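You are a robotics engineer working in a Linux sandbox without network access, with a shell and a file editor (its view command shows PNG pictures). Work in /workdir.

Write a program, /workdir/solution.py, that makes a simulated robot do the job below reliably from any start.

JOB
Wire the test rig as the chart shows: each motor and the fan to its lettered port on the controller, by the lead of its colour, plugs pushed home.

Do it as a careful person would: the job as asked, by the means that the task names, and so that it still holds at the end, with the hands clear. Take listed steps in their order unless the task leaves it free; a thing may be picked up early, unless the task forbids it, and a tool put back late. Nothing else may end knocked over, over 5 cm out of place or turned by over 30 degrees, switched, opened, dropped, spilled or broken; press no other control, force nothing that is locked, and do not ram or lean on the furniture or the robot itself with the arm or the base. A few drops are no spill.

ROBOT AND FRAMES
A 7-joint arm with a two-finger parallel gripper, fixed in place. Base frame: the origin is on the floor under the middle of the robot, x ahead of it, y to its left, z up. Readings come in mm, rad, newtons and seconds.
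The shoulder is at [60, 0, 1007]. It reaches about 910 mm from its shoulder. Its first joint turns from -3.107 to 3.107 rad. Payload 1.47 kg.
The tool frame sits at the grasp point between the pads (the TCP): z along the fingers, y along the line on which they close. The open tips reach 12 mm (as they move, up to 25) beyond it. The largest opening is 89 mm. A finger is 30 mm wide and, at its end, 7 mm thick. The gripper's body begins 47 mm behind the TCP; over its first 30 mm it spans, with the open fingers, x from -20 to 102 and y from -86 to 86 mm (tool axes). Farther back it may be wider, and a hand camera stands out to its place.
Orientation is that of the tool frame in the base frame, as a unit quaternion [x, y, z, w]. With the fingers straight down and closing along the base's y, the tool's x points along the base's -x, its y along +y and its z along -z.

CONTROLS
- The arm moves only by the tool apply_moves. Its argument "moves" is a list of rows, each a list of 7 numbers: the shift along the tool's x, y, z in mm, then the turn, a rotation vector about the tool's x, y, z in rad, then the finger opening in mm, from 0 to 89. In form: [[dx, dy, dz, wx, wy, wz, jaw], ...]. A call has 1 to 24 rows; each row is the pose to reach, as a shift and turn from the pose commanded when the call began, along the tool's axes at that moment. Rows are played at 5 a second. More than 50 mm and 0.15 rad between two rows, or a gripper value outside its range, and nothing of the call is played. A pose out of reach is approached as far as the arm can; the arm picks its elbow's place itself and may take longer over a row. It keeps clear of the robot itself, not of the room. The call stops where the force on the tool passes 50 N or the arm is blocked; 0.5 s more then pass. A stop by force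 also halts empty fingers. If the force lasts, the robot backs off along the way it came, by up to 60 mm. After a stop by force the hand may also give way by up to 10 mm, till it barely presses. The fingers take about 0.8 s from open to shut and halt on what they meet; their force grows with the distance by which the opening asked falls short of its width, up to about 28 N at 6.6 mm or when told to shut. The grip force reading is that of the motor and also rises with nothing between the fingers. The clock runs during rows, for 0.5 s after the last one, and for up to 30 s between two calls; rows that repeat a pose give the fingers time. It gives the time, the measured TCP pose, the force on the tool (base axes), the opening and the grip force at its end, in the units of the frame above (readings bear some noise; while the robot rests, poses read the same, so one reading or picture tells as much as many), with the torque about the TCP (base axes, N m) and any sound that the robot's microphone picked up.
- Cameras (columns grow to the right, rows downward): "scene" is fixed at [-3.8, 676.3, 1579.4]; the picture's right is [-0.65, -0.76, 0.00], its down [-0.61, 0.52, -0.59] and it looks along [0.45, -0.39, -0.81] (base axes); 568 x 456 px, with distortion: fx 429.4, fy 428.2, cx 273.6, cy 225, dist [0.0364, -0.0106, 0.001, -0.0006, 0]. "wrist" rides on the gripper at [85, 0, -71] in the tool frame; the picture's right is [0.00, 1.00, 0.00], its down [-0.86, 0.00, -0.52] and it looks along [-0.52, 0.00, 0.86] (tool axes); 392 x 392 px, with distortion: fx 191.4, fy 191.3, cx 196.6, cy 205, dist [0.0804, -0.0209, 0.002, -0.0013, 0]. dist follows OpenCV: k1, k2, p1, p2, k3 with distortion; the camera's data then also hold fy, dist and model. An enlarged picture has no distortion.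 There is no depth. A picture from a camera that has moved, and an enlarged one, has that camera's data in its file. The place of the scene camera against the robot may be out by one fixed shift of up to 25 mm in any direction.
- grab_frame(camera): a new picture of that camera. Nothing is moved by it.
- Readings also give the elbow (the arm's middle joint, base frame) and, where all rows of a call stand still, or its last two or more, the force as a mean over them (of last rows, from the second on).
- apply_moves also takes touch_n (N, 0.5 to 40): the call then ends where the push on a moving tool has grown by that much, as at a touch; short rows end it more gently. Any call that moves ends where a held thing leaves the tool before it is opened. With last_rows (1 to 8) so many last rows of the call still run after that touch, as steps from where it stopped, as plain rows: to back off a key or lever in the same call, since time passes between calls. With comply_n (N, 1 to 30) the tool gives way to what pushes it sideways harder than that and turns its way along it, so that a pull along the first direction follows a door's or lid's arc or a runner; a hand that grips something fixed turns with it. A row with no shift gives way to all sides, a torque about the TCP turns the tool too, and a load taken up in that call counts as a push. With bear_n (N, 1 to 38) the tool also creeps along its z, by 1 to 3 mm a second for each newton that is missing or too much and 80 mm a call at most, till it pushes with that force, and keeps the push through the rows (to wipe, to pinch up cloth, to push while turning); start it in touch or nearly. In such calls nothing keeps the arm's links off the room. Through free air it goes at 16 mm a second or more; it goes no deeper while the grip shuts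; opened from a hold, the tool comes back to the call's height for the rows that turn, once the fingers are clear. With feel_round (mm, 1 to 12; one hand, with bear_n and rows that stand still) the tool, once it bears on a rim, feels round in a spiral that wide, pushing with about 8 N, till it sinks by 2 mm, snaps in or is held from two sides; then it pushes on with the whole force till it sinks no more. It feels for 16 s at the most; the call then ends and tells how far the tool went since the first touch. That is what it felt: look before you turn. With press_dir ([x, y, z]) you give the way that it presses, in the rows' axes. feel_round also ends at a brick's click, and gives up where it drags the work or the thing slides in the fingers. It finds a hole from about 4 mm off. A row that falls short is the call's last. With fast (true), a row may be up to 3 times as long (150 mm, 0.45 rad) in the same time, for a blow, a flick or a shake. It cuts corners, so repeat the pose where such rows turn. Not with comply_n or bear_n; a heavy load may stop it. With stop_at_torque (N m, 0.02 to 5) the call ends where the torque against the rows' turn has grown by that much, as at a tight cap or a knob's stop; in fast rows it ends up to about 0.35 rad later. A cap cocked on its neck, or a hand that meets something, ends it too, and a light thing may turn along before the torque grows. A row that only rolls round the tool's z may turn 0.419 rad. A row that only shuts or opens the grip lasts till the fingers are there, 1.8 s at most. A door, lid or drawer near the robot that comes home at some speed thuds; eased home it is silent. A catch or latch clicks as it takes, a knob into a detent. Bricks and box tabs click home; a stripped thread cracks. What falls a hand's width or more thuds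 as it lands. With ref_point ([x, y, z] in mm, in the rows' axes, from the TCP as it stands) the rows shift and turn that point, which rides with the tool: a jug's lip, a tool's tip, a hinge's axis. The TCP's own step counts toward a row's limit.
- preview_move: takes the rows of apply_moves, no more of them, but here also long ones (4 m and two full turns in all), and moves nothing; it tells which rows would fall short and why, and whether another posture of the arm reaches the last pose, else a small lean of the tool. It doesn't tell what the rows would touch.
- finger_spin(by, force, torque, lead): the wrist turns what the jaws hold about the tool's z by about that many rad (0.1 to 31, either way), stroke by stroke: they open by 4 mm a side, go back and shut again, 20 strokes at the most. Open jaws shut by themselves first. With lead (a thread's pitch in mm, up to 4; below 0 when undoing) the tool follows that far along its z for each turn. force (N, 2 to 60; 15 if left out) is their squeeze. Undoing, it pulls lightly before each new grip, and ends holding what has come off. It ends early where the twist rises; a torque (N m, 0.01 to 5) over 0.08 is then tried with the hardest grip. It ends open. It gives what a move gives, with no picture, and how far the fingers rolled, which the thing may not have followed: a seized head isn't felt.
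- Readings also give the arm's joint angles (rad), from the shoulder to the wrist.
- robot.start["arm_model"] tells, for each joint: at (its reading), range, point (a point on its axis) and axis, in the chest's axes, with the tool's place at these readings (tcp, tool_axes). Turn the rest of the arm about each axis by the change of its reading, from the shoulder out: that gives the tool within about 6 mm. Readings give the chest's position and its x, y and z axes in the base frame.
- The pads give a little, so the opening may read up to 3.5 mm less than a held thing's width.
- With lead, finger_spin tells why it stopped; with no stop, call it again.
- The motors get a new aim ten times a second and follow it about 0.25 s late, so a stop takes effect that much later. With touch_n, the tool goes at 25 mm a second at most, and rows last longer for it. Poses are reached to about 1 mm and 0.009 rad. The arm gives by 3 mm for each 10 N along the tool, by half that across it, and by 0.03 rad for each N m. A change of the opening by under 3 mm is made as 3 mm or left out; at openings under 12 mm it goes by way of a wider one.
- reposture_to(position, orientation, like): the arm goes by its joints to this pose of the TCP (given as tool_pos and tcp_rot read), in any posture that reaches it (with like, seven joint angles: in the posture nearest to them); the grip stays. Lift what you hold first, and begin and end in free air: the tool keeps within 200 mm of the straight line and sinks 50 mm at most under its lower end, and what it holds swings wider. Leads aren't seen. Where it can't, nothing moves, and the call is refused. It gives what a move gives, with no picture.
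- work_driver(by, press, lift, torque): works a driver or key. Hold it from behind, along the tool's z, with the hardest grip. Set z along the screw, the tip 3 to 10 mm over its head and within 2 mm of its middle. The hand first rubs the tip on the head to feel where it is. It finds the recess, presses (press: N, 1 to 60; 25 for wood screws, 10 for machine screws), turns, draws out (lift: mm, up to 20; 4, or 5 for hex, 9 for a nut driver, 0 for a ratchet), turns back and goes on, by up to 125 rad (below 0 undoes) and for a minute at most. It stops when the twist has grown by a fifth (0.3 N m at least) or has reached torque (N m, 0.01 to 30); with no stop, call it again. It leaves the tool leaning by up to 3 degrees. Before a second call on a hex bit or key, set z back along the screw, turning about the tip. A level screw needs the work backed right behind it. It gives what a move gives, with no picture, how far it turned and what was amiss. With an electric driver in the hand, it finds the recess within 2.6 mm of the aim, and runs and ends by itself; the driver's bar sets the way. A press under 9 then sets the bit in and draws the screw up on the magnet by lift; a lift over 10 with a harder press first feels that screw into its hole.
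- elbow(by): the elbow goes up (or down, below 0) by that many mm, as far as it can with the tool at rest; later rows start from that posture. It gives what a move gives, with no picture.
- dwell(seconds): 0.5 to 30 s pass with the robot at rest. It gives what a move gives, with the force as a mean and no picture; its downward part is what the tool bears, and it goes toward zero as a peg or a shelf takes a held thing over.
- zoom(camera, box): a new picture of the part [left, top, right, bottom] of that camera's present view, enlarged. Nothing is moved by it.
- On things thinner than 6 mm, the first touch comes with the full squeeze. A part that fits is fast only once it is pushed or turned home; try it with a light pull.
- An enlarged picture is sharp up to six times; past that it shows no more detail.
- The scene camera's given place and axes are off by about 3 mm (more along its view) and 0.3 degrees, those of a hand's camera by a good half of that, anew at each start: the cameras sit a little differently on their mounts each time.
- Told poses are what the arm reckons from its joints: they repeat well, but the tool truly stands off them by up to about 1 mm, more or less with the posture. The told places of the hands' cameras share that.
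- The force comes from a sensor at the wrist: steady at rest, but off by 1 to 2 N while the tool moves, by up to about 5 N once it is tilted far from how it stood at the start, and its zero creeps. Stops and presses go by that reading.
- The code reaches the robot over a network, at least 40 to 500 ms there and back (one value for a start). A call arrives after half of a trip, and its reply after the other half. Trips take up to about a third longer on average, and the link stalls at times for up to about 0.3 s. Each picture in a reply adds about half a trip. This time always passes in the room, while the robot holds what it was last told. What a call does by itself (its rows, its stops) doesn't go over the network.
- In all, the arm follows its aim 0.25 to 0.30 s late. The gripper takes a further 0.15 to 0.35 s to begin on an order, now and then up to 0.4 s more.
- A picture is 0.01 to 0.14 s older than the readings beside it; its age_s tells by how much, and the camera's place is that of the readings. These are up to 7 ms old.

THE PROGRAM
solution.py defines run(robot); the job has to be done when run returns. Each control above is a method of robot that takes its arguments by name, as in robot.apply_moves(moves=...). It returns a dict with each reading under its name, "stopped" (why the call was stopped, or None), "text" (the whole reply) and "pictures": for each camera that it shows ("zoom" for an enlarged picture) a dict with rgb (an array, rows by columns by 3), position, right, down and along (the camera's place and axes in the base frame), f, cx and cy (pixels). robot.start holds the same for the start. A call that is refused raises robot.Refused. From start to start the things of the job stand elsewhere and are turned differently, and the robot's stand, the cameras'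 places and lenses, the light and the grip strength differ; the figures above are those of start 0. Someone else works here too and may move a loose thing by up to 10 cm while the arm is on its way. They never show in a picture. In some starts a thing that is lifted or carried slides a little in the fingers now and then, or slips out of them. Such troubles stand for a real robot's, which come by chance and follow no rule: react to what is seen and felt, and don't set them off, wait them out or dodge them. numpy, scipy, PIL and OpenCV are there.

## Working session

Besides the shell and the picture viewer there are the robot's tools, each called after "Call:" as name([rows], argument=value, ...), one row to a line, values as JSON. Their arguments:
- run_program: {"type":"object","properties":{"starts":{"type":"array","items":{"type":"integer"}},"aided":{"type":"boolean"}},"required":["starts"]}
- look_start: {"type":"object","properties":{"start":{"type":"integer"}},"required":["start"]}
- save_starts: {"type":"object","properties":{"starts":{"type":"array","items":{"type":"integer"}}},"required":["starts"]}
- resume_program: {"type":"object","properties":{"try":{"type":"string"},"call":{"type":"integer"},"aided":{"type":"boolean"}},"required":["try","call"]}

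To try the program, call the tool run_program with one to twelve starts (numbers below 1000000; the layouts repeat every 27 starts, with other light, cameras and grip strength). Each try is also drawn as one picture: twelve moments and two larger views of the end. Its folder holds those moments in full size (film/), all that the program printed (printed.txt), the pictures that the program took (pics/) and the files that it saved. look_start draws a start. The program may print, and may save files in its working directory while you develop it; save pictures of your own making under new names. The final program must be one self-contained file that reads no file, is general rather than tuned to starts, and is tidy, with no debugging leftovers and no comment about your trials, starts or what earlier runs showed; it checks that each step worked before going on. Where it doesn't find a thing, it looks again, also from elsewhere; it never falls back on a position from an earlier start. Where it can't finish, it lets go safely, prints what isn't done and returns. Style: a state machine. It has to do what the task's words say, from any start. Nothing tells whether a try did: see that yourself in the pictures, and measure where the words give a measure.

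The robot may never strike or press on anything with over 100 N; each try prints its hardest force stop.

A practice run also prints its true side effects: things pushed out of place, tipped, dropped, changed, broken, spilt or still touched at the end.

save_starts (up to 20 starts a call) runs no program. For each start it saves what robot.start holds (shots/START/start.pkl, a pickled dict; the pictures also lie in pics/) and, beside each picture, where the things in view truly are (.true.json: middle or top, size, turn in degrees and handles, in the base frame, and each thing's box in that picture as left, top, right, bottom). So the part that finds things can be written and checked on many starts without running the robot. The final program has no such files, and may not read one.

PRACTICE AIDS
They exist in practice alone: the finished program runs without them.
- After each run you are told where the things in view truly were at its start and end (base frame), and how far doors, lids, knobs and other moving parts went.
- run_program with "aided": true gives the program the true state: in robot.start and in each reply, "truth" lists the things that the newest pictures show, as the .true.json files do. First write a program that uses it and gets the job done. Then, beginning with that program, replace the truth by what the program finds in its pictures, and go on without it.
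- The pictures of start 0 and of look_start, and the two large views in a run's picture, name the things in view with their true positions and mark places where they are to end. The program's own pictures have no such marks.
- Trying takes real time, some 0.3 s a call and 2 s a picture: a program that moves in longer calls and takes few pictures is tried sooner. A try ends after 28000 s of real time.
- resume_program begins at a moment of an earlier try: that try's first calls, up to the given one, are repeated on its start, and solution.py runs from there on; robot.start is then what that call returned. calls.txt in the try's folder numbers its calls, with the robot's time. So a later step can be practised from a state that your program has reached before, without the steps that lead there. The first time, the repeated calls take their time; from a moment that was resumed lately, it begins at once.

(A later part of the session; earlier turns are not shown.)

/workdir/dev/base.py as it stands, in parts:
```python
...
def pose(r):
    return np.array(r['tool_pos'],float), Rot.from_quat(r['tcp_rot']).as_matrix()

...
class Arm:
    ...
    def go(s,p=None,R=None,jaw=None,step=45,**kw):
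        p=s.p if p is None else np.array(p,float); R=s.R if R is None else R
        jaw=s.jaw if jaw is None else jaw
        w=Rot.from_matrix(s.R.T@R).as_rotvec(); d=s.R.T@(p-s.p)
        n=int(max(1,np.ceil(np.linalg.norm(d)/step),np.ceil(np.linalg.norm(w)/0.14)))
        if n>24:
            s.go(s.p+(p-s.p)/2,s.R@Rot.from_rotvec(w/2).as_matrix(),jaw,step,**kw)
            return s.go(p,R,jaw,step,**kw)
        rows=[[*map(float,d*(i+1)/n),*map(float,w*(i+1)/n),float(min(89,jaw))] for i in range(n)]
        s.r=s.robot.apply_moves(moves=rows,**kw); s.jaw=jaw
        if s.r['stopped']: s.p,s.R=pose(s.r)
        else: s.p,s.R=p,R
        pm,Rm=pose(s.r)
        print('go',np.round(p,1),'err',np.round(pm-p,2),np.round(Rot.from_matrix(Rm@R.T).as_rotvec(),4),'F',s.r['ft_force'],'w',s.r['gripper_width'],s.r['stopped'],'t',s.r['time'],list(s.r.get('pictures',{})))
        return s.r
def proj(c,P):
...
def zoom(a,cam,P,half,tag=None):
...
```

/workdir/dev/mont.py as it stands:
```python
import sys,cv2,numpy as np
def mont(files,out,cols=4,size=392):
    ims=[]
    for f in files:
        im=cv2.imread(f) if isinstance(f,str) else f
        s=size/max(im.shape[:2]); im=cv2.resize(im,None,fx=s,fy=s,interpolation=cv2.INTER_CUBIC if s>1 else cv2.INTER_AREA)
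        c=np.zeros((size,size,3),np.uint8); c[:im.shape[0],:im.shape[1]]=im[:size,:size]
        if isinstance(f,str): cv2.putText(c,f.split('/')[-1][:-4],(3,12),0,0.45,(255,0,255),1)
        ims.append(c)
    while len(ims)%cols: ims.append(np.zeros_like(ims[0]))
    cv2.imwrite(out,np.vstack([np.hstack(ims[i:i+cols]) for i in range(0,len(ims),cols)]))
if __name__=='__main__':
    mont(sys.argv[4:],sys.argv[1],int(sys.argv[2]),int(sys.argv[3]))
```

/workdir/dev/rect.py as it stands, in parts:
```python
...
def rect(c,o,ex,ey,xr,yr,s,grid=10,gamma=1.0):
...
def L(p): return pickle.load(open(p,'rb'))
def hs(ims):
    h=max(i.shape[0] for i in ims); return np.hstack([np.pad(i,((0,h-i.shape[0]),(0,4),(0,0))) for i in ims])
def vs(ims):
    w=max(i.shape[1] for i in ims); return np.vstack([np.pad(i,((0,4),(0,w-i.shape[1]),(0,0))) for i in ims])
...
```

View /workdir/v/a.png

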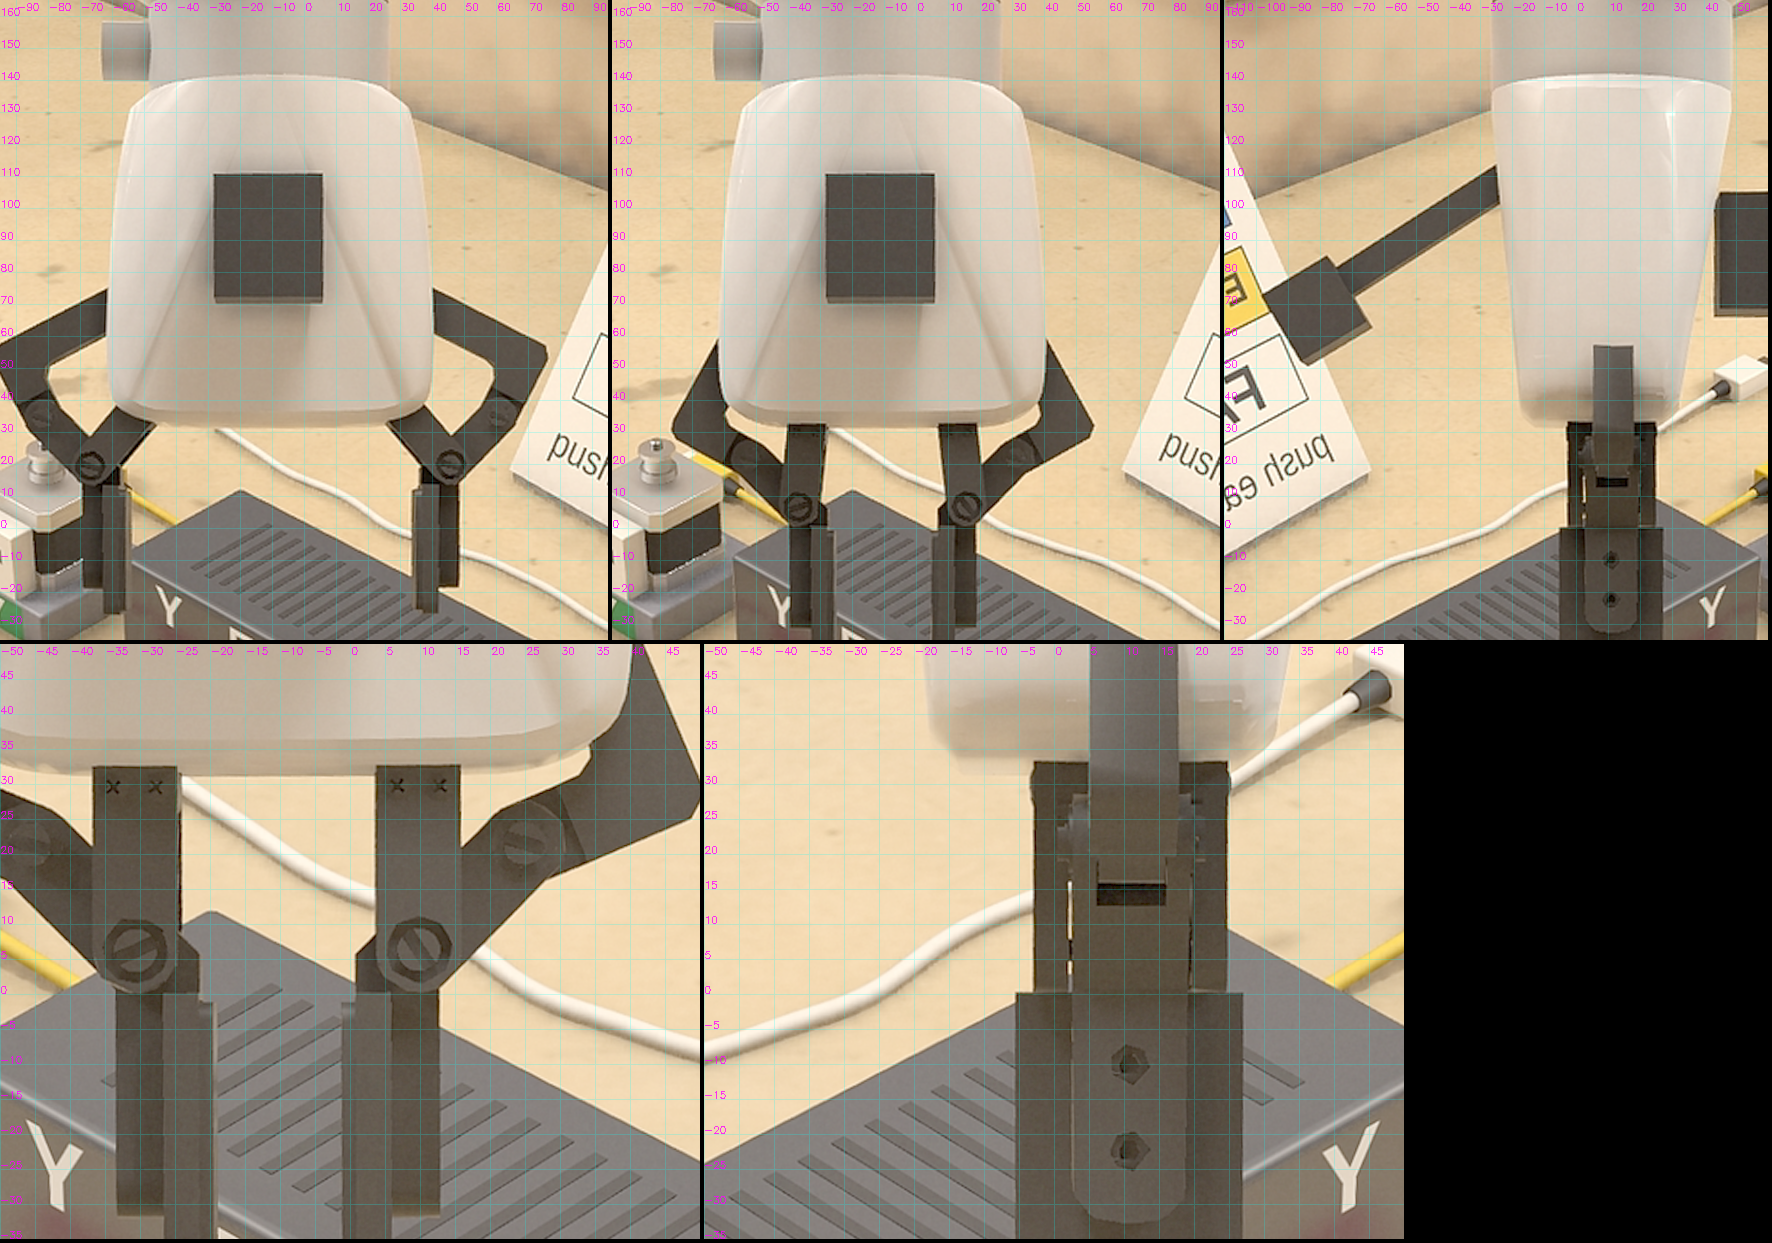

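```bash
cd /workdir; python3 - <<'EOF'
import sys; sys.path.insert(0,'/workdir/dev')
from rect import *
D='runs/005_start7/'
o=[518.3,0,740]
a=rect(L(D+'c0.pkl'),o,[0,-1,0],[0,0,1],(70,300),(-10,80),7,gamma=0.6)
b=[rect(L(D+'m0.pkl'),o,[0,-1,0],[0,0,1],(-100,35),(-10,80),6,gamma=0.8),rect(L(D+'m2.pkl'),o,[0,-1,0],[0,0,1],(370,510),(-10,80),6,gamma=0.8)]
cv2.imwrite('v/a.png',vs([a,hs(b)]))
t=[]
for n,yr in (('t0',(340,600)),('t1',(120,380)),('t2',(-130,130))):
    t.append(rect(L(D+n+'.pkl'),[518.3,0,756],[0,-1,0],[1,0,0],yr,(-20,100),3.4))
t.append(rect(L(D+'t1.pkl'),[518.3,0,810],[0,-1,0],[1,0,0],(120,380),(-20,100),3.4))
cv2.imwrite('v/b.png',vs([hs(t[:2]),hs(t[2:])]))
EOF
```

```text
(no output)
```

View /workdir/v/a.png

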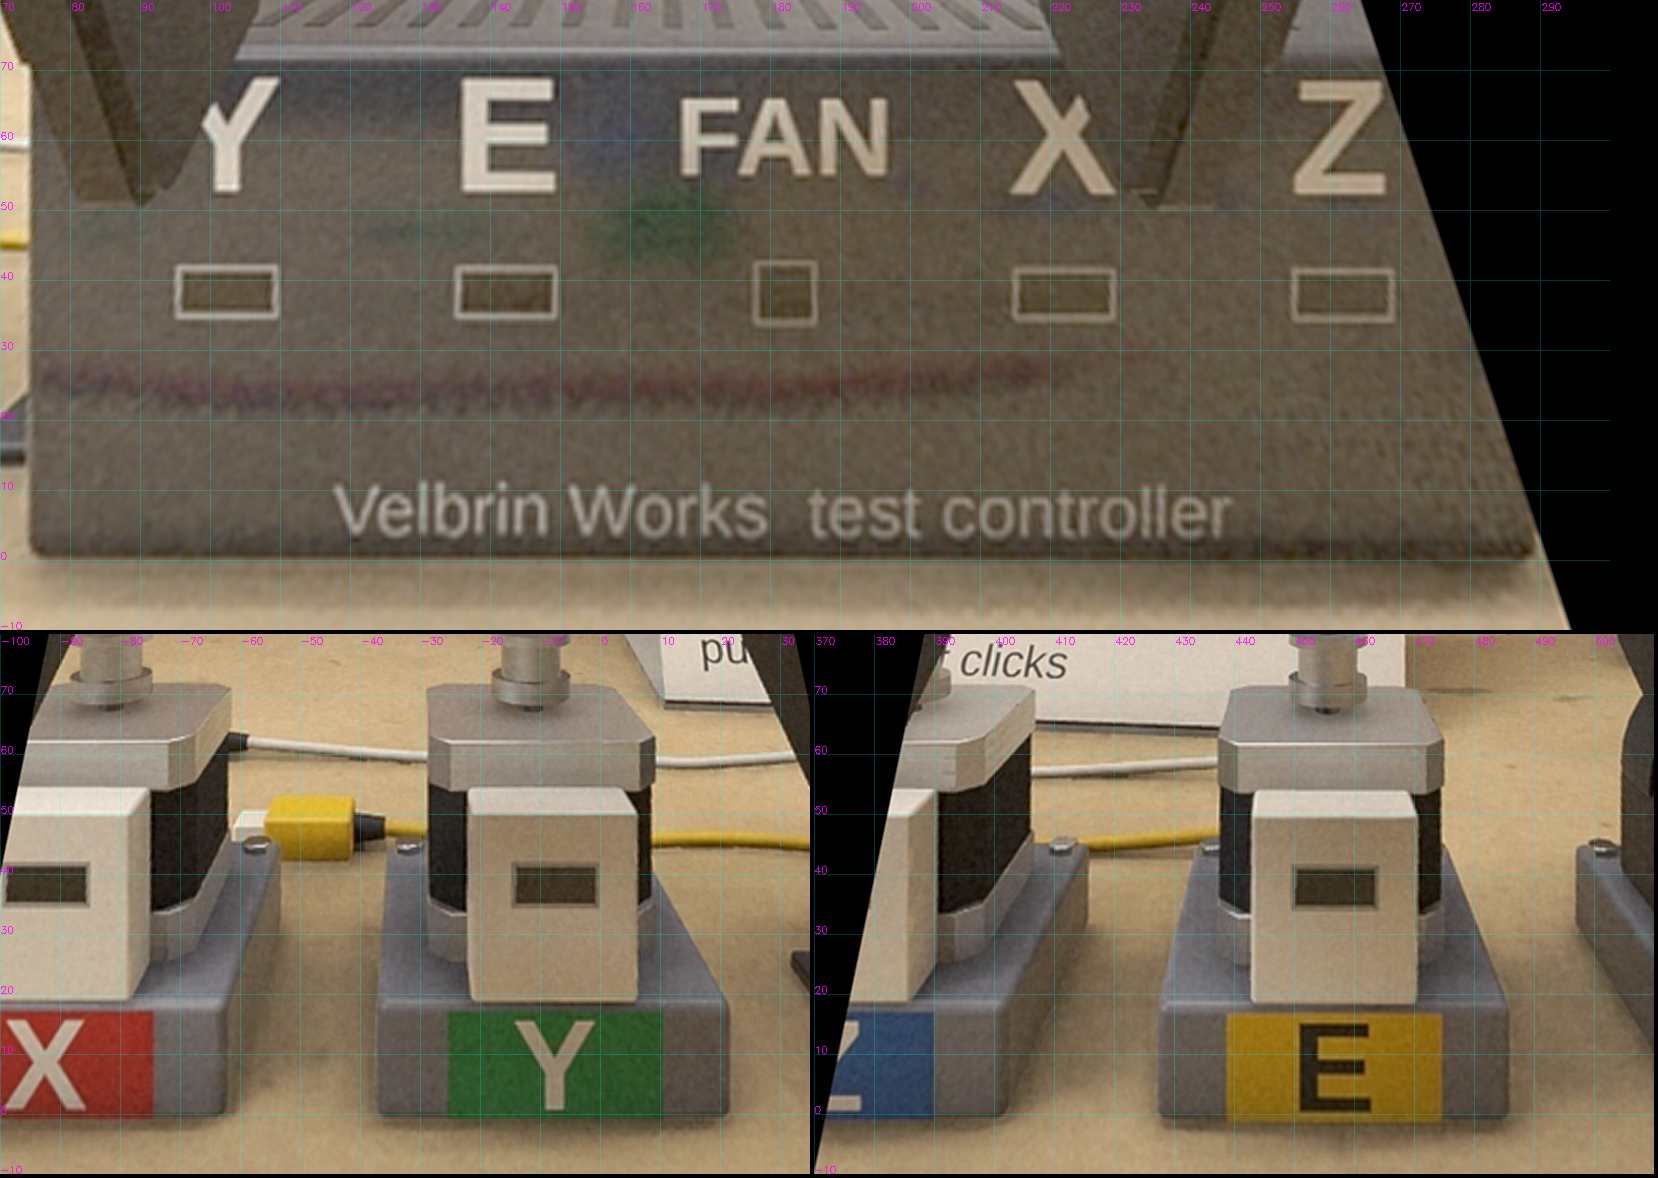

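View /workdir/v/b.png

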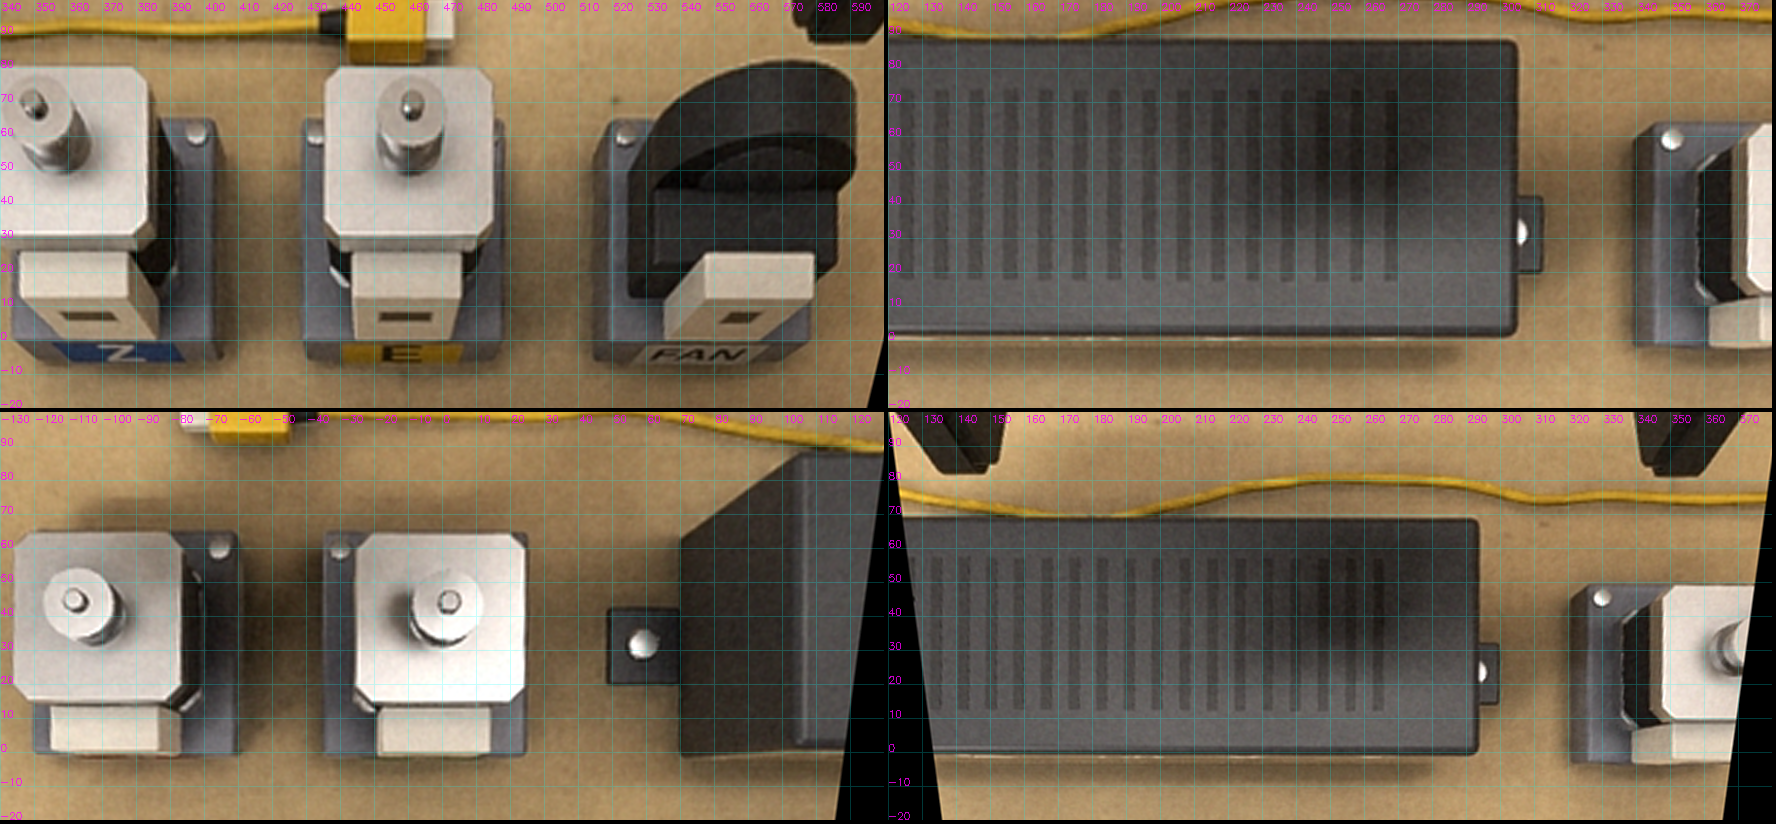

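```bash
cd /workdir; cat >> dev/rect.py <<'EOF'
import json
def LP(p):
    c=json.load(open(p[:-4]+'.json')); c={k:(np.array(v) if isinstance(v,list) else v) for k,v in c.items()}
    c['rgb']=cv2.imread(p)[...,::-1].copy(); return c
EOF
python3 - <<'EOF'
import sys; sys.path.insert(0,'/workdir/dev')
from rect import *
D='runs/005_start7/'
c=LP('runs/004_start7/pics/016_zoom.png')
r=[rect(c,[463,-347,z],[0,-1,0],[1,0,0],(-25,25),(-17,17),16,grid=2) for z in (752,748.7)]
w=[rect(L(D+'w0.pkl'),[703,110,z],[0,1,0],[-1,0,0],(-25,25),(-17,17),16,grid=2) for z in (752,749.5)]
f=[rect(L(D+'r0.pkl'),[487,165+y,746],[-1,0,0],[0,0,1],(-14,14),(-10,10),28,grid=2) for y in (21,12.5)]
cv2.imwrite('v/a.png',vs([hs(r),hs(w),hs(f)]))
EOF
```

```text
(no output)
```

View /workdir/v/a.png

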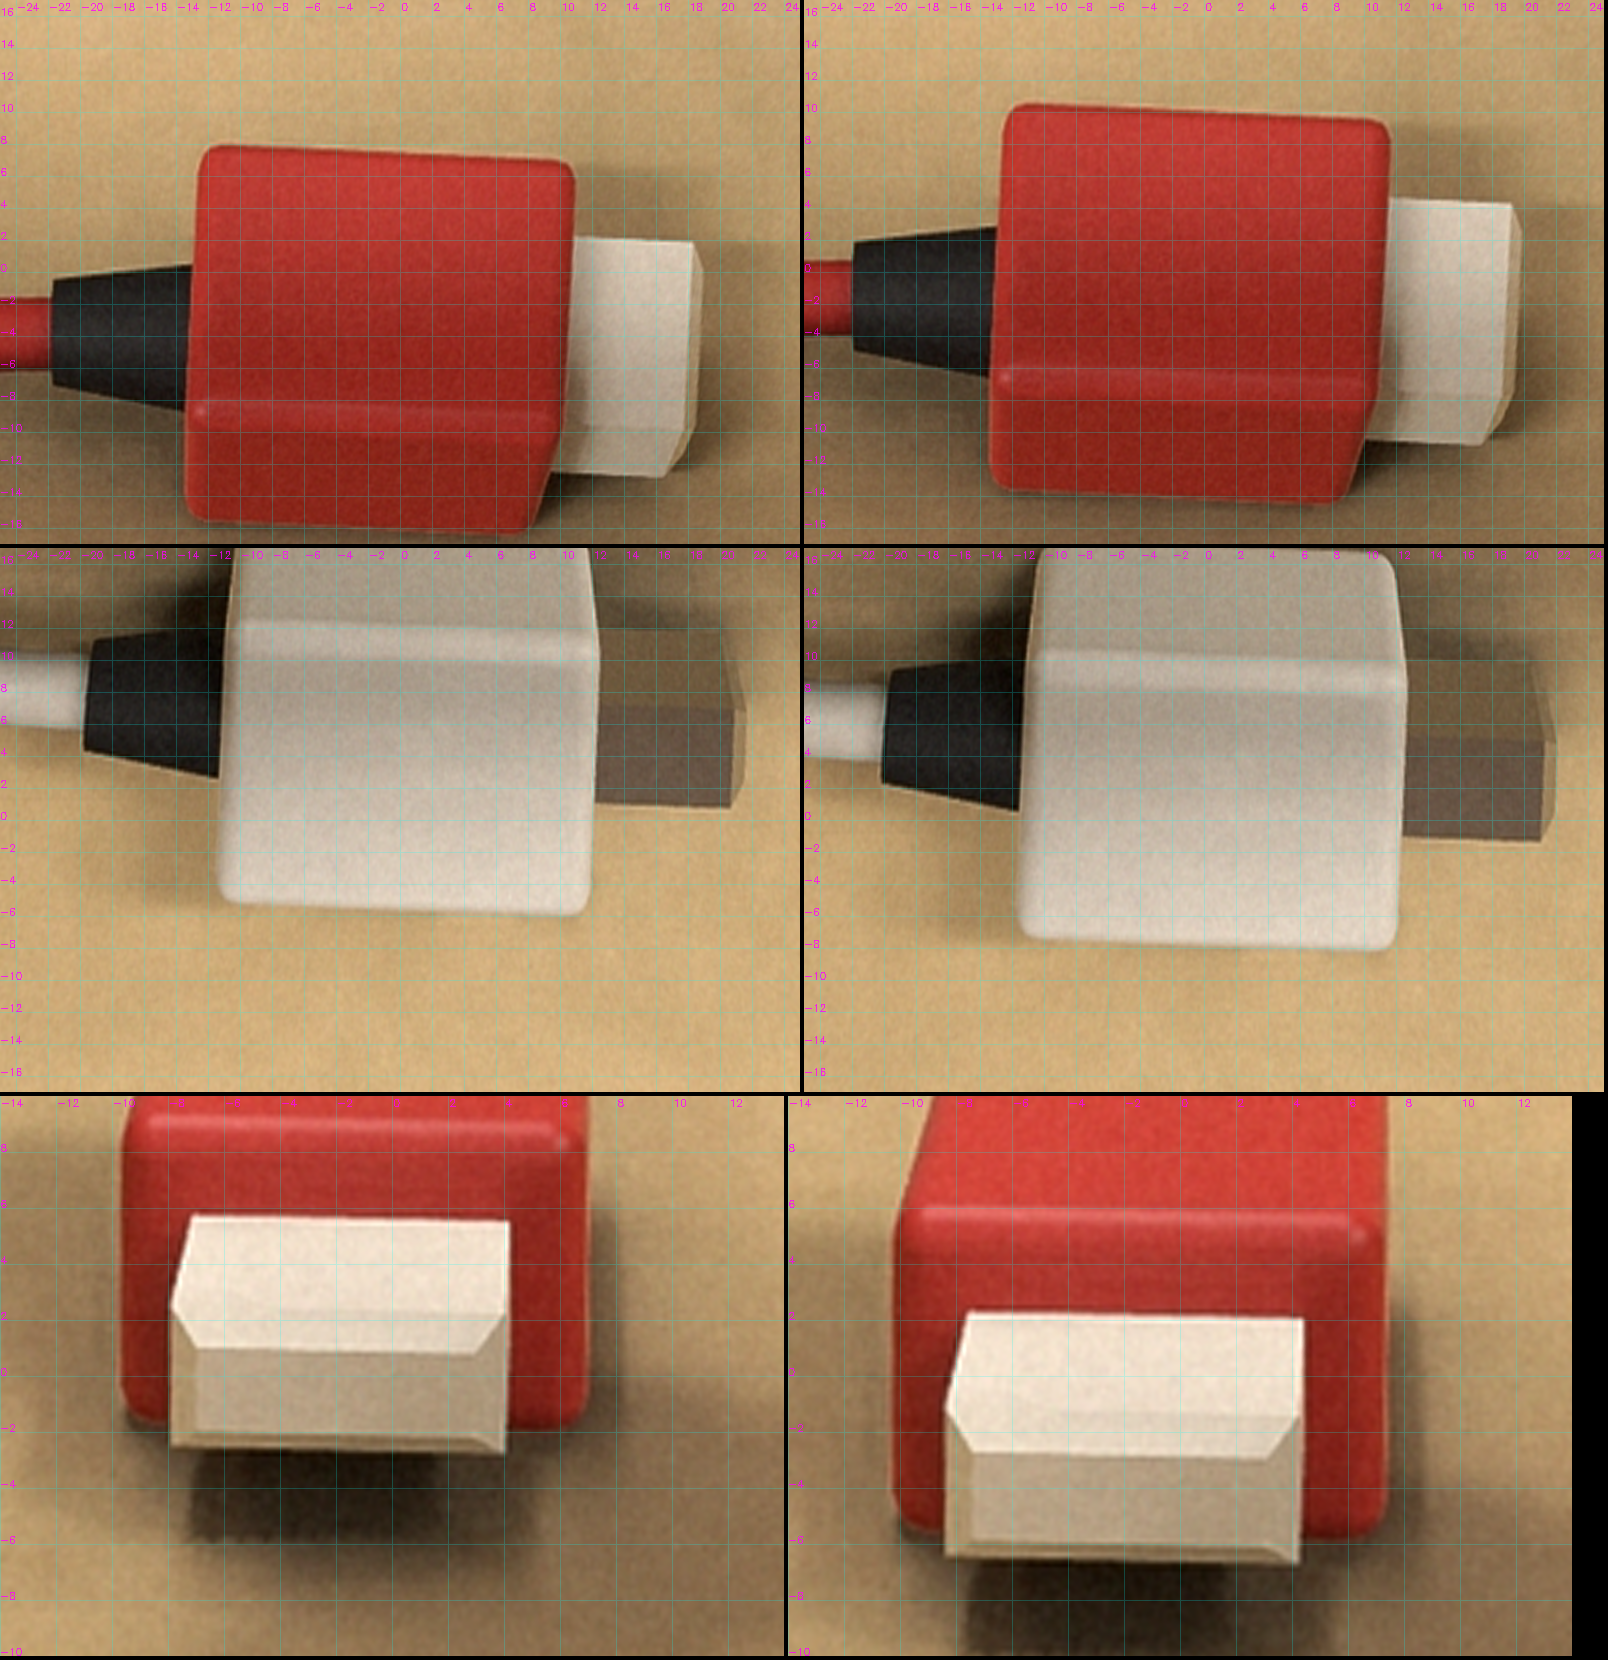

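```bash
cd /workdir; cat >> dev/base.py <<'EOF'
def downB(heading,pitch=0.0,roll=0.0):
    """+x along heading; pitch>0 tips the fingers toward heading"""
    h=np.array([np.cos(heading),np.sin(heading),0.]); z=np.array([0,0,-1.])
    R=np.column_stack([h,np.cross(z,h),z])
    return Rot.from_rotvec(h*roll).as_matrix()@R@Rot.from_rotvec([0,pitch,0]).as_matrix()
def rp(a,P,R,like=None):
    kw={} if like is None else dict(like=list(map(float,like)))
    r=a.robot.reposture_to(position=list(map(float,P)),orientation=list(map(float,Rot.from_matrix(R).as_quat())),**kw); a.r=r; a.p,a.R=np.array(P,float),R
    print('rp',r['joint angles'],r['time'])
def extra(r):
    known=('time','tool_pos','tcp_rot','ft_force','gripper_width','gripper_force','joint angles','elbow','chest','joints allow','moment')
    s=[l for l in r['text'].split('\n') if not l.startswith(known)]
    if s: print('   >>',s)
def tplugs(r,col):
    return [t for t in r.get('truth',{}).get('things',[]) if t['name']==col+' plug'] if isinstance(r.get('truth'),dict) else [t for t in r.get('truth',[]) if t['name']==col+' plug']
EOF
sed -i "s/        return s.r$/        extra(s.r); return s.r/" dev/base.py
cat > dev/e3.py <<'EOF'
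def run(robot):
    a=Arm(robot)
    print(type(robot.start.get('truth')))
    th=np.radians(15)
    hd=np.radians(87); h=np.array([np.cos(hd),np.sin(hd),0]); R=downB(hd,th)
    body=np.array([487,165,746.])
    # front corner of the pad 2.5 mm behind the body's front
    tip=body+h*(9.5-16*np.cos(th)); tip[2]=740+16*np.sin(th)
    G=tip-R[:,2]*24.5
    rp(a,G+[0,0,100],R); a.go(jaw=28)
    zoom(a,'wrist',body,60,'a0')
    a.go(G+[0,0,10])
    a.go(G+[0,0,-5],step=2,touch_n=3); print('touch at',pose(a.r)[0]-G)
    a.go(a.p+[0,0,1.5])
    zoom(a,'wrist',body,40,'a1')
    a.go(jaw=0); print(a.r['text']); a.go()
    zoom(a,'wrist',body,40,'a2')
    p,Rm=pose(a.r)
    rel=Rm.T@(body-p); print('rel',rel)
    a.go(a.p+[0,0,60]); zoom(a,'wrist',a.p+a.R@rel,40,'a3')
    print(tplugs(a.robot.grab_frame(camera='scene'),'red'))
    R=downB(0,th)
    port=np.array([518.6,93.5,778])
    def at(gap,du=0,dz=0): return port+[-21-gap,du,dz]-R@rel
    a.go(at(70,0,30),R); a.go(at(70))
    zoom(a,'wrist',port,60,'a4'); zoom(a,'wrist',port,33,'a5')
    print(tplugs(a.robot.grab_frame(camera='scene'),'red'))
    a.go(at(40)); zoom(a,'wrist',port,40,'a6')
    a.go(at(4)); zoom(a,'wrist',port,40,'a7'); zoom(a,'scene',port,38)
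    for g in np.arange(2,-16,-1.):
        r=a.go(at(g)); print(g,r['moment'],r['gripper_force'])
        if abs(r['ft_force'][0])>30: break
    zoom(a,'wrist',port,40,'a8'); zoom(a,'scene',port,38)
    print(tplugs(a.robot.grab_frame(camera='scene'),'red'))
    a.go(a.p+[-2,0,0]); a.go(jaw=26); a.go(a.p+[0,0,60]); a.robot.grab_frame(camera='wrist'); zoom(a,'scene',port,38)
    print(tplugs(a.robot.grab_frame(camera='scene'),'red'))
EOF
cat dev/base.py dev/e3.py > solution.py
```

```text
(no output)
```

Call:
run_program(starts=[7], aided=true)

```text
start 7: the program ran to its end; ended at 44 s after 50 calls; force stops 0; side effects: none; picture: runs/006_start7/film.png
truly, at the start (base frame, mm): red lead middle [475.0, -91.0, 742.0]; red plug middle [487.0, 165.0, 746.0], turned -3.0 degrees; red plug middle [463.0, -347.0, 746.0], turned 177.0 degrees; green lead middle [402.0, 8.0, 743.0]; green plug middle [395.0, 187.0, 746.0], turned 2.0 degrees; green plug middle [408.0, -170.0, 746.0], turned -178.0 degrees; blue lead middle [388.0, -334.0, 743.0]; blue plug middle [354.0, -158.0, 746.0], turned 11.0 degrees; blue plug middle [423.0, -510.0, 746.0], turned -169.0 degrees; yellow lead middle [625.0, -199.0, 743.0]; yellow plug middle [627.0, 58.0, 746.0], turned 0.0 degrees; yellow plug middle [623.0, -455.0, 746.0], turned 180.0 degrees; white lead middle [693.0, -172.0, 742.0]; white plug middle [703.0, 110.0, 746.0], turned -2.0 degrees; white plug middle [682.0, -453.0, 746.0], turned 178.0 degrees
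truly, at the end (base frame, mm): red lead middle [422.0, -95.0, 745.0]; red plug middle [498.0, 97.0, 746.0], turned -72.0 degrees; red plug middle [464.0, -338.0, 746.0], turned -174.0 degrees; green lead middle [402.0, 8.0, 743.0]; green plug middle [395.0, 187.0, 746.0], turned 2.0 degrees; green plug middle [408.0, -170.0, 746.0], turned -178.0 degrees; blue lead middle [388.0, -334.0, 743.0]; blue plug middle [354.0, -158.0, 746.0], turned 11.0 degrees; blue plug middle [423.0, -510.0, 746.0], turned -169.0 degrees; yellow lead middle [625.0, -199.0, 743.0]; yellow plug middle [627.0, 58.0, 746.0], turned 0.0 degrees; yellow plug middle [623.0, -455.0, 746.0], turned 180.0 degrees; white lead middle [693.0, -172.0, 742.0]; white plug middle [703.0, 110.0, 746.0], turned -2.0 degrees; white plug middle [682.0, -453.0, 746.0], turned 178.0 degrees; folded green t-shirt middle [522.0, 440.0, 771.0], turned -89.0 degrees
.9, -0.9, 4.5] w 18.2 None t 28.7 []
-5.0 [-0.04, 0.13, -0.01] 27.9
go [491.3  93.6 800.3] err [-5.82  0.49 -0.63] [-0.0045  0.0111  0.0034] F [-12.9, 0.1, 5.8] w 18.2 None t 29.7 []
-6.0 [-0.05, 0.12, 0.0] 27.1
go [492.3  93.6 800.3] err [-6.82  0.49 -0.63] [-0.0065  0.0111  0.0032] F [-14.4, -1.1, 6.5] w 18.2 None t 30.6 []
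-7.0 [-0.04, 0.14, -0.01] 27.7
go [493.3  93.6 800.3] err [-7.72  0.49 -0.53] [-0.0065  0.0131  0.0032] F [-17.7, -1.2, 8.8] w 18.2 None t 31.5 []
-8.0 [-0.04, 0.17, -0.01] 27.6
go [494.3  93.6 800.3] err [-8.62  0.49 -0.63] [-0.0065  0.0151  0.0032] F [-20.4, -1.2, 9.6] w 18.2 None t 32.4 []
-9.0 [-0.05, 0.19, -0.01] 28.1
go [495.3  93.6 800.3] err [-9.62  0.49 -0.63] [-0.0065  0.0151  0.0032] F [-20.5, -1.4, 9.7] w 18.2 None t 33.3 []
-10.0 [-0.02, 0.19, 0.0] 28.0
go [496.3  93.6 800.3] err [-10.32   0.49  -1.43] [-0.0087  0.0213  0.0049] F [-22.3, -1.0, 9.2] w 18.2 None t 34.3 []
-11.0 [-0.05, 0.26, -0.01] 28.2
go [497.3  93.6 800.3] err [-10.62   0.59  -2.23] [-0.0087  0.0252  0.0049] F [-23.7, -0.7, 8.6] w 18.2 None t 35.3 []
-12.0 [-0.06, 0.25, -0.01] 27.6
go [498.3  93.6 800.3] err [-11.52   0.59  -2.53] [-0.0087  0.0252  0.0049] F [-24.0, -0.9, 8.3] w 18.2 None t 36.2 []
-13.0 [-0.03, 0.29, 0.03] 27.5
go [499.3  93.6 800.3] err [-12.22   0.49  -3.43] [-0.0085  0.0252  0.0029] F [-24.4, -1.7, 8.0] w 18.2 None t 37.2 []
-14.0 [-0.05, 0.3, -0.01] 28.4
go [500.3  93.6 800.3] err [-12.92   0.49  -3.83] [-0.0087  0.0292  0.0049] F [-25.3, -0.8, 7.5] w 18.2 None t 38.1 []
-15.0 [-0.01, 0.33, 0.01] 27.5
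[{'name': 'red plug', 'centre': [499.0, 94.0, 774.0], 'size': [18.0, 12.0, 42.0], 'yaw': -90.0, 'tilt': 100, 'foot_top_z': [765.0, 784.0]}, {'name': 'red plug', 'centre': [464.0, -338.0, 746.0], 'size': [18.0, 12.0, 42.0], 'yaw': -175.0, 'tilt': 90, 'foot_top_z': [740.0, 752.0]}]
go [498.3  93.6 800.3] err [-10.82   0.29  -3.93] [-0.0087  0.0252  0.0049] F [-23.5, -0.5, 6.8] w 18.2 None t 40.0 []
go [498.3  93.6 800.3] err [-10.42   0.49  -4.53] [-0.0087  0.0252  0.0049] F [0.2, 0.1, -0.4] w 26.1 None t 42.1 []
   >> ['mean force: [0.1, 0.07, -0.31]']
go [498.3  93.6 860.3] err [-0.22  0.79 -0.83] [0.     0.0032 0.    ] F [0.5, 0.2, -0.6] w 26.1 None t 43.3 []
[{'name': 'red plug', 'centre': [498.0, 97.0, 746.0], 'size': [18.0, 12.0, 42.0], 'yaw': -72.0, 'tilt': 90, 'foot_top_z': [740.0, 752.0]}, {'name': 'red plug', 'centre': [464.0, -338.0, 746.0], 'size': [18.0, 12.0, 42.0], 'yaw': -174.0, 'tilt': 90, 'foot_top_z': [740.0, 752.0]}]
```

```bash
cd /workdir; head -52 runs/006_start7/printed.txt | cut -c1-260; python3 dev/mont.py v/a.png 5 360 runs/006_start7/pics/*zoom.png runs/006_start7/pics/0[1-9]*scene.png
```

```text
<class 'list'>
rp [0.396, 0.042, -0.14, 2.33, 0.391, 0.728, -1.55] 2.1
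go [486.4 152.7 867.8] err [-0.16 -0.22 -0.01] [ 0.0021 -0.0016 -0.0006] F [0.7, -0.5, 0.0] w 28.4 None t 3.8 []
   >> ['mean force: [0.77, -0.43, -0.03]']
go [486.4 152.7 777.8] err [0.14 0.48 0.59] [ 0.0036 -0.0003 -0.0005] F [1.1, 0.0, 0.1] w 28.4 None t 5.3 []
go [486.4 152.7 762.8] err [ 0.44 -0.22  4.19] [ 0.0021 -0.0016 -0.0006] F [0.8, -0.6, 0.5] w 28.4 stopped in row 8: the force on the tool changed by as much as was asked; the commanded pose now lies on the row's line, as far along as the tool got t 7.6 []
   >> ["stopped in row 8: the force on the tool changed by as much as was asked; the commanded pose now lies on the row's line, as far along as the tool got"]
touch at [ 0.44351663 -0.22097125 -0.80628747]
go [486.8 152.5 768.5] err [-0.6  0.2 -0.3] [0. 0. 0.] F [0.9, -0.3, -0.1] w 28.4 None t 8.6 []
go [486.8 152.5 768.5] err [-0.5  0.2 -0.2] [0. 0. 0.] F [0.8, -0.7, 0.2] w 18.2 None t 10.4 []
   >> ['mean force: [0.69, -0.45, 0.05]']
time: 10.4
tool_pos: [486.3, 152.7, 768.3]
tcp_rot: [0.719, 0.682, 0.096, -0.09]
ft_force: [0.8, -0.7, 0.2]
mean force: [0.69, -0.45, 0.05]
moment: [0.12, 0.1, 0.02]
gripper_width: 18.2
gripper_force: 27.6
joint angles: [0.281, 0.283, 0.009, 2.361, 0.567, 0.469, -1.733]
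elbow: [187.1, 37.1, 1274.2]
joints allow a turn about the tool's z of: [5.061, -2.443]
chest position: [0.0, -0.1, 1007.0]
chest axes: [[1.0, 0.0, 0.0], [0.0, 1.0, 0.0], [0.0, 0.0, 1.0]]
go [486.8 152.5 768.5] err [-0.6  0.2 -0.2] [0. 0. 0.] F [0.9, -0.4, 0.2] w 18.2 None t 11.3 []
   >> ['mean force: [0.8, -0.46, 0.11]']
rel [ 6.0784622   0.11315748 24.74387788]
go [486.8 152.5 828.5] err [-0.9 -0.1 -0.3] [0. 0. 0.] F [0.8, -0.8, -0.5] w 18.2 None t 12.7 []
[{'name': 'red plug', 'centre': [488.0, 165.0, 806.0], 'size': [18.0, 12.0, 42.0], 'yaw': -4.0, 'tilt': 90, 'foot_top_z': [800.0, 812.0]}, {'name': 'red plug', 'centre': [463.0, -339.0, 746.0], 'size': [18.0, 12.0, 42.0], 'yaw': 177.0, 'tilt': 90, 'foot_top_z'
go [415.3  93.6 830.3] err [-0.82  0.29  0.17] [-0.0042 -0.0011  0.0015] F [0.8, 0.0, -0.5] w 18.2 None t 16.4 []
go [415.3  93.6 800.3] err [-0.12  0.99  0.07] [-0.0042 -0.0011  0.0015] F [0.7, 0.2, -0.6] w 18.2 None t 17.4 []
[{'name': 'red plug', 'centre': [429.0, 94.0, 778.0], 'size': [18.0, 12.0, 42.0], 'yaw': -90.0, 'tilt': 94, 'foot_top_z': [770.0, 785.0]}, {'name': 'red plug', 'centre': [464.0, -338.0, 746.0], 'size': [18.0, 12.0, 42.0], 'yaw': -177.0, 'tilt': 90, 'foot_top_z
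go [445.3  93.6 800.3] err [-0.22  0.79 -0.43] [-0.0042 -0.0011  0.0015] F [0.4, 0.3, -0.9] w 18.2 None t 19.3 []
go [481.3  93.6 800.3] err [-0.72 -0.31 -0.13] [-0.0022 -0.0011  0.0017] F [0.6, 0.2, 0.1] w 18.2 None t 20.5 []
go [483.3  93.6 800.3] err [-0.82  0.19 -0.13] [-0.0022 -0.0011  0.0017] F [0.5, 0.1, -0.5] w 18.2 None t 22.1 []
2.0 [-0.04, 0.05, -0.02] 27.9
go [484.3  93.6 800.3] err [-0.22 -0.11 -0.23] [-0.0022 -0.0011  0.0017] F [0.1, 0.1, -0.6] w 18.2 None t 23.0 []
1.0 [-0.03, -0.01, -0.01] 27.9
go [485.3  93.6 800.3] err [-0.62  0.99 -0.23] [-0.0042 -0.0011  0.0015] F [0.2, 0.0, -0.5] w 18.2 None t 23.9 []
0.0 [-0.02, 0.01, -0.01] 27.6
go [486.3  93.6 800.3] err [-0.92  0.39 -0.63] [-0.0042  0.0052  0.0015] F [-2.7, 0.0, -0.6] w 18.2 None t 25.0 []
-1.0 [0.0, 0.18, 0.01] 27.0
go [487.3  93.6 800.3] err [-1.92  0.39 -0.63] [-0.0042  0.0052  0.0015] F [-2.4, 0.3, -0.8] w 18.2 None t 25.9 []
-2.0 [-0.01, 0.13, 0.01] 28.1
go [488.3  93.6 800.3] err [-2.92  0.49 -0.83] [-0.0042  0.0071  0.0015] F [-6.3, 0.2, 2.0] w 18.2 None t 26.9 []
-3.0 [-0.02, 0.12, 0.0] 28.3
go [489.3  93.6 800.3] err [-3.82  0.49 -0.73] [-0.0045  0.0111  0.0034] F [-7.3, -0.6, 1.5] w 18.2 None t 27.8 []
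-4.0 [-0.04, 0.13, 0.0] 28.1
go [490.3  93.6 800.3] err [-4.82  0.49 -0.63] [-0.0045  0.0111  0.0034] F [-10.9, -0.9, 4.5] w 18.2 None t 28.7 []
-5.0 [-0.04, 0.13, -0.01] 27.9
go [491.3  93.6 800.3] err [-5.82  0.49 -0.63] [-0.0045  0.0111  0.0034] F [-12.9, 0.1, 5.8] w 18.2 None t 29.7 []
-6.0 [-0.05, 0.12, 0.0] 27.1
```

View /workdir/v/a.png

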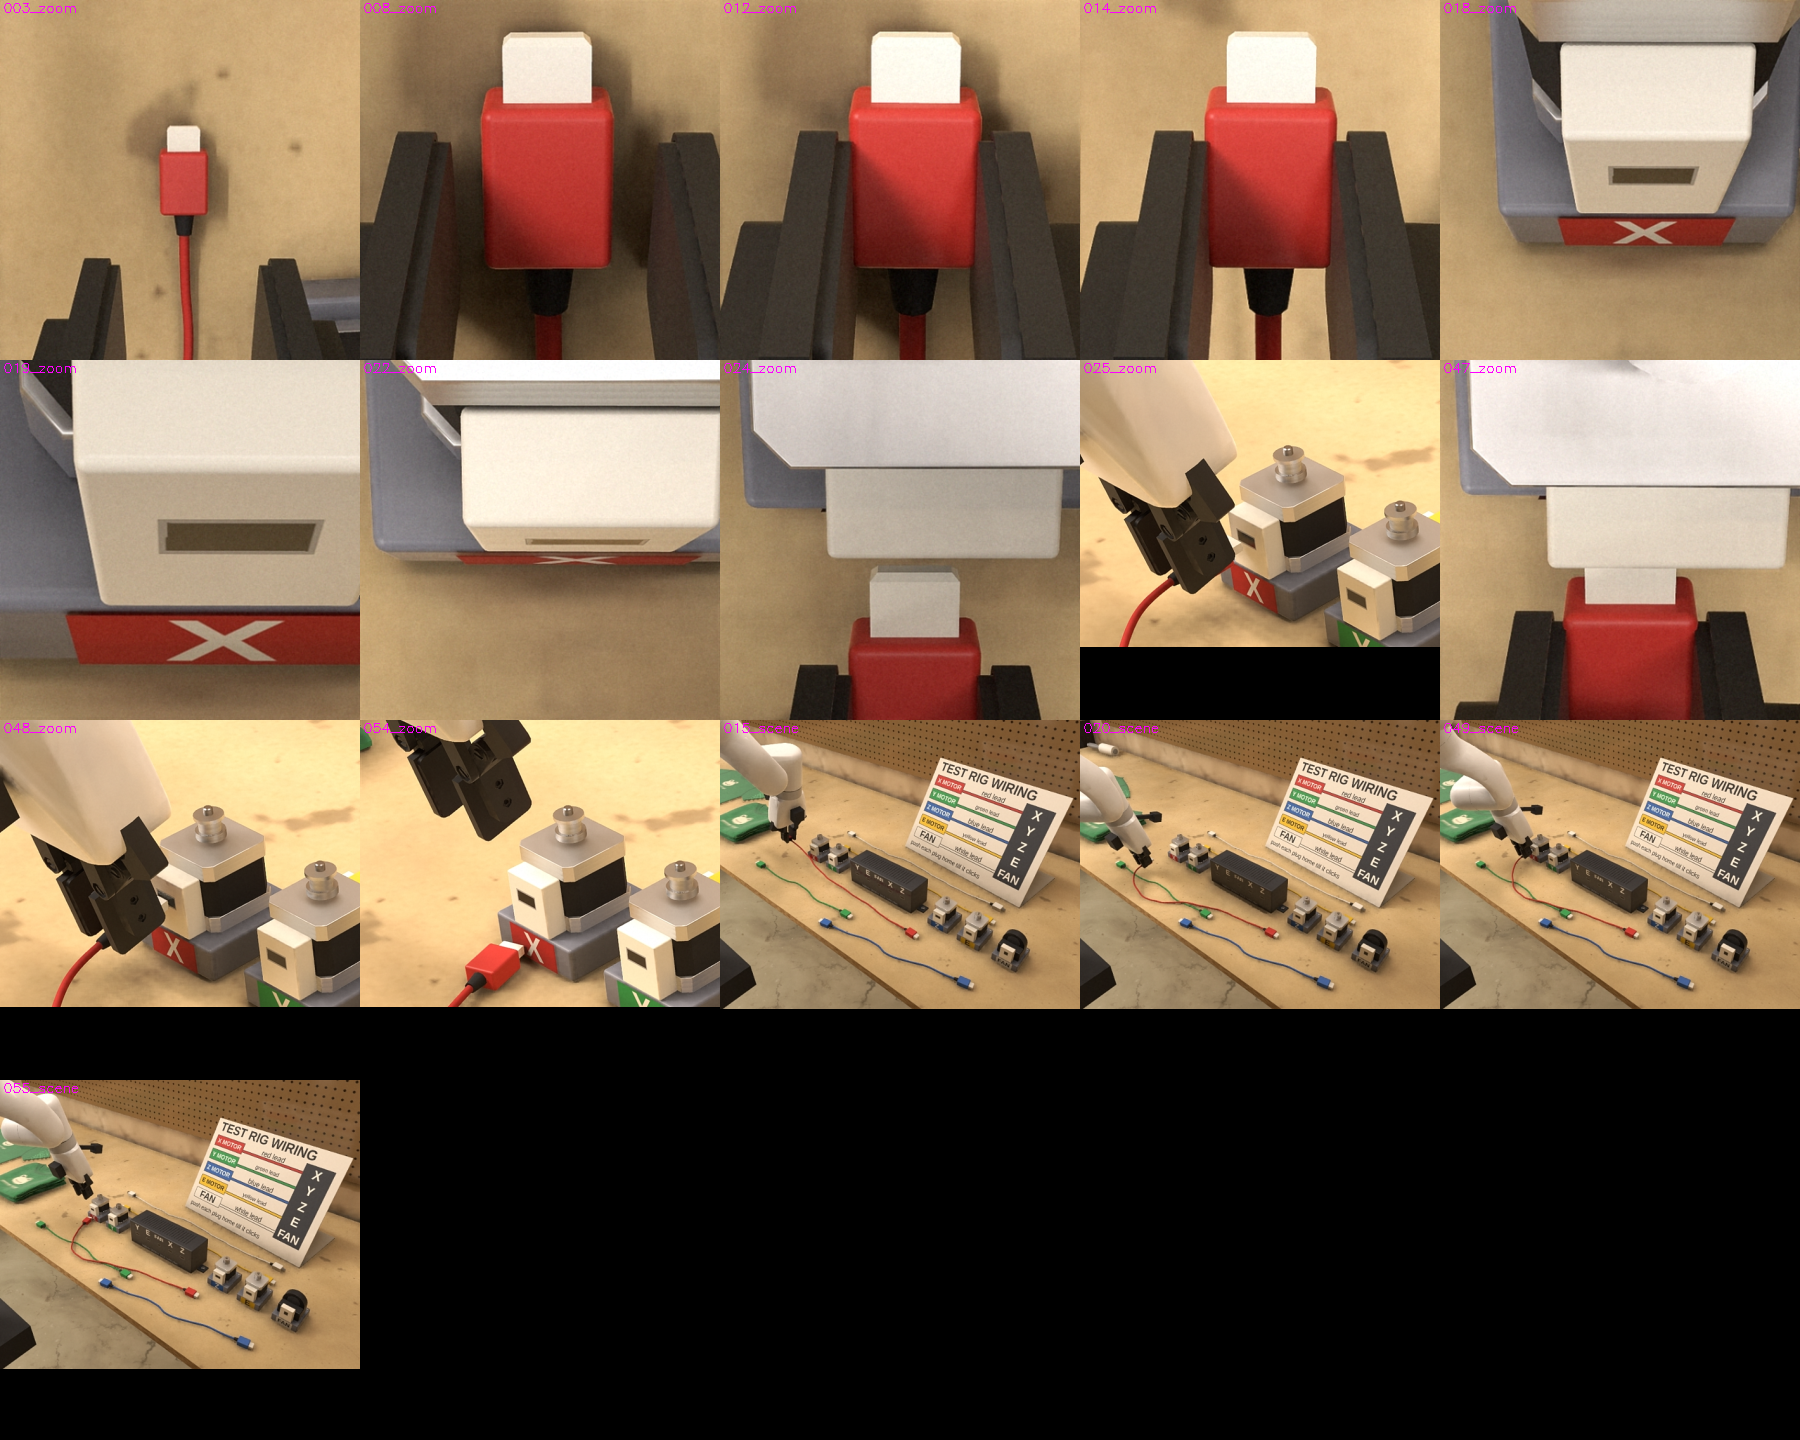

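```bash
cd /workdir; python3 - <<'EOF'
import sys; sys.path.insert(0,'/workdir/dev')
from rect import *
D='runs/006_start7/'
a=[rect(L(D+n+'.pkl'),[518.6,90,740],[0,-1,0],[0,0,1],(-20,20),(15,55),14,grid=2) for n in('a4','a5','a6')]
b=[]
for n in ('a2','a3','a7'):
    c=L(D+n+'.pkl'); p,R=c['tool']; o=p+R@np.array([6.08,0.11,24.74]); h=R[:,0].copy(); h[2]=0; h/=np.linalg.norm(h)
    b.append(rect(c,o+[0,0,2.5],np.cross(h,[0,0,1]),h,(-20,20),(-5,35),14,grid=2))
cv2.imwrite('v/a.png',vs([hs(a),hs(b)]))
EOF
```

```text
(no output)
```

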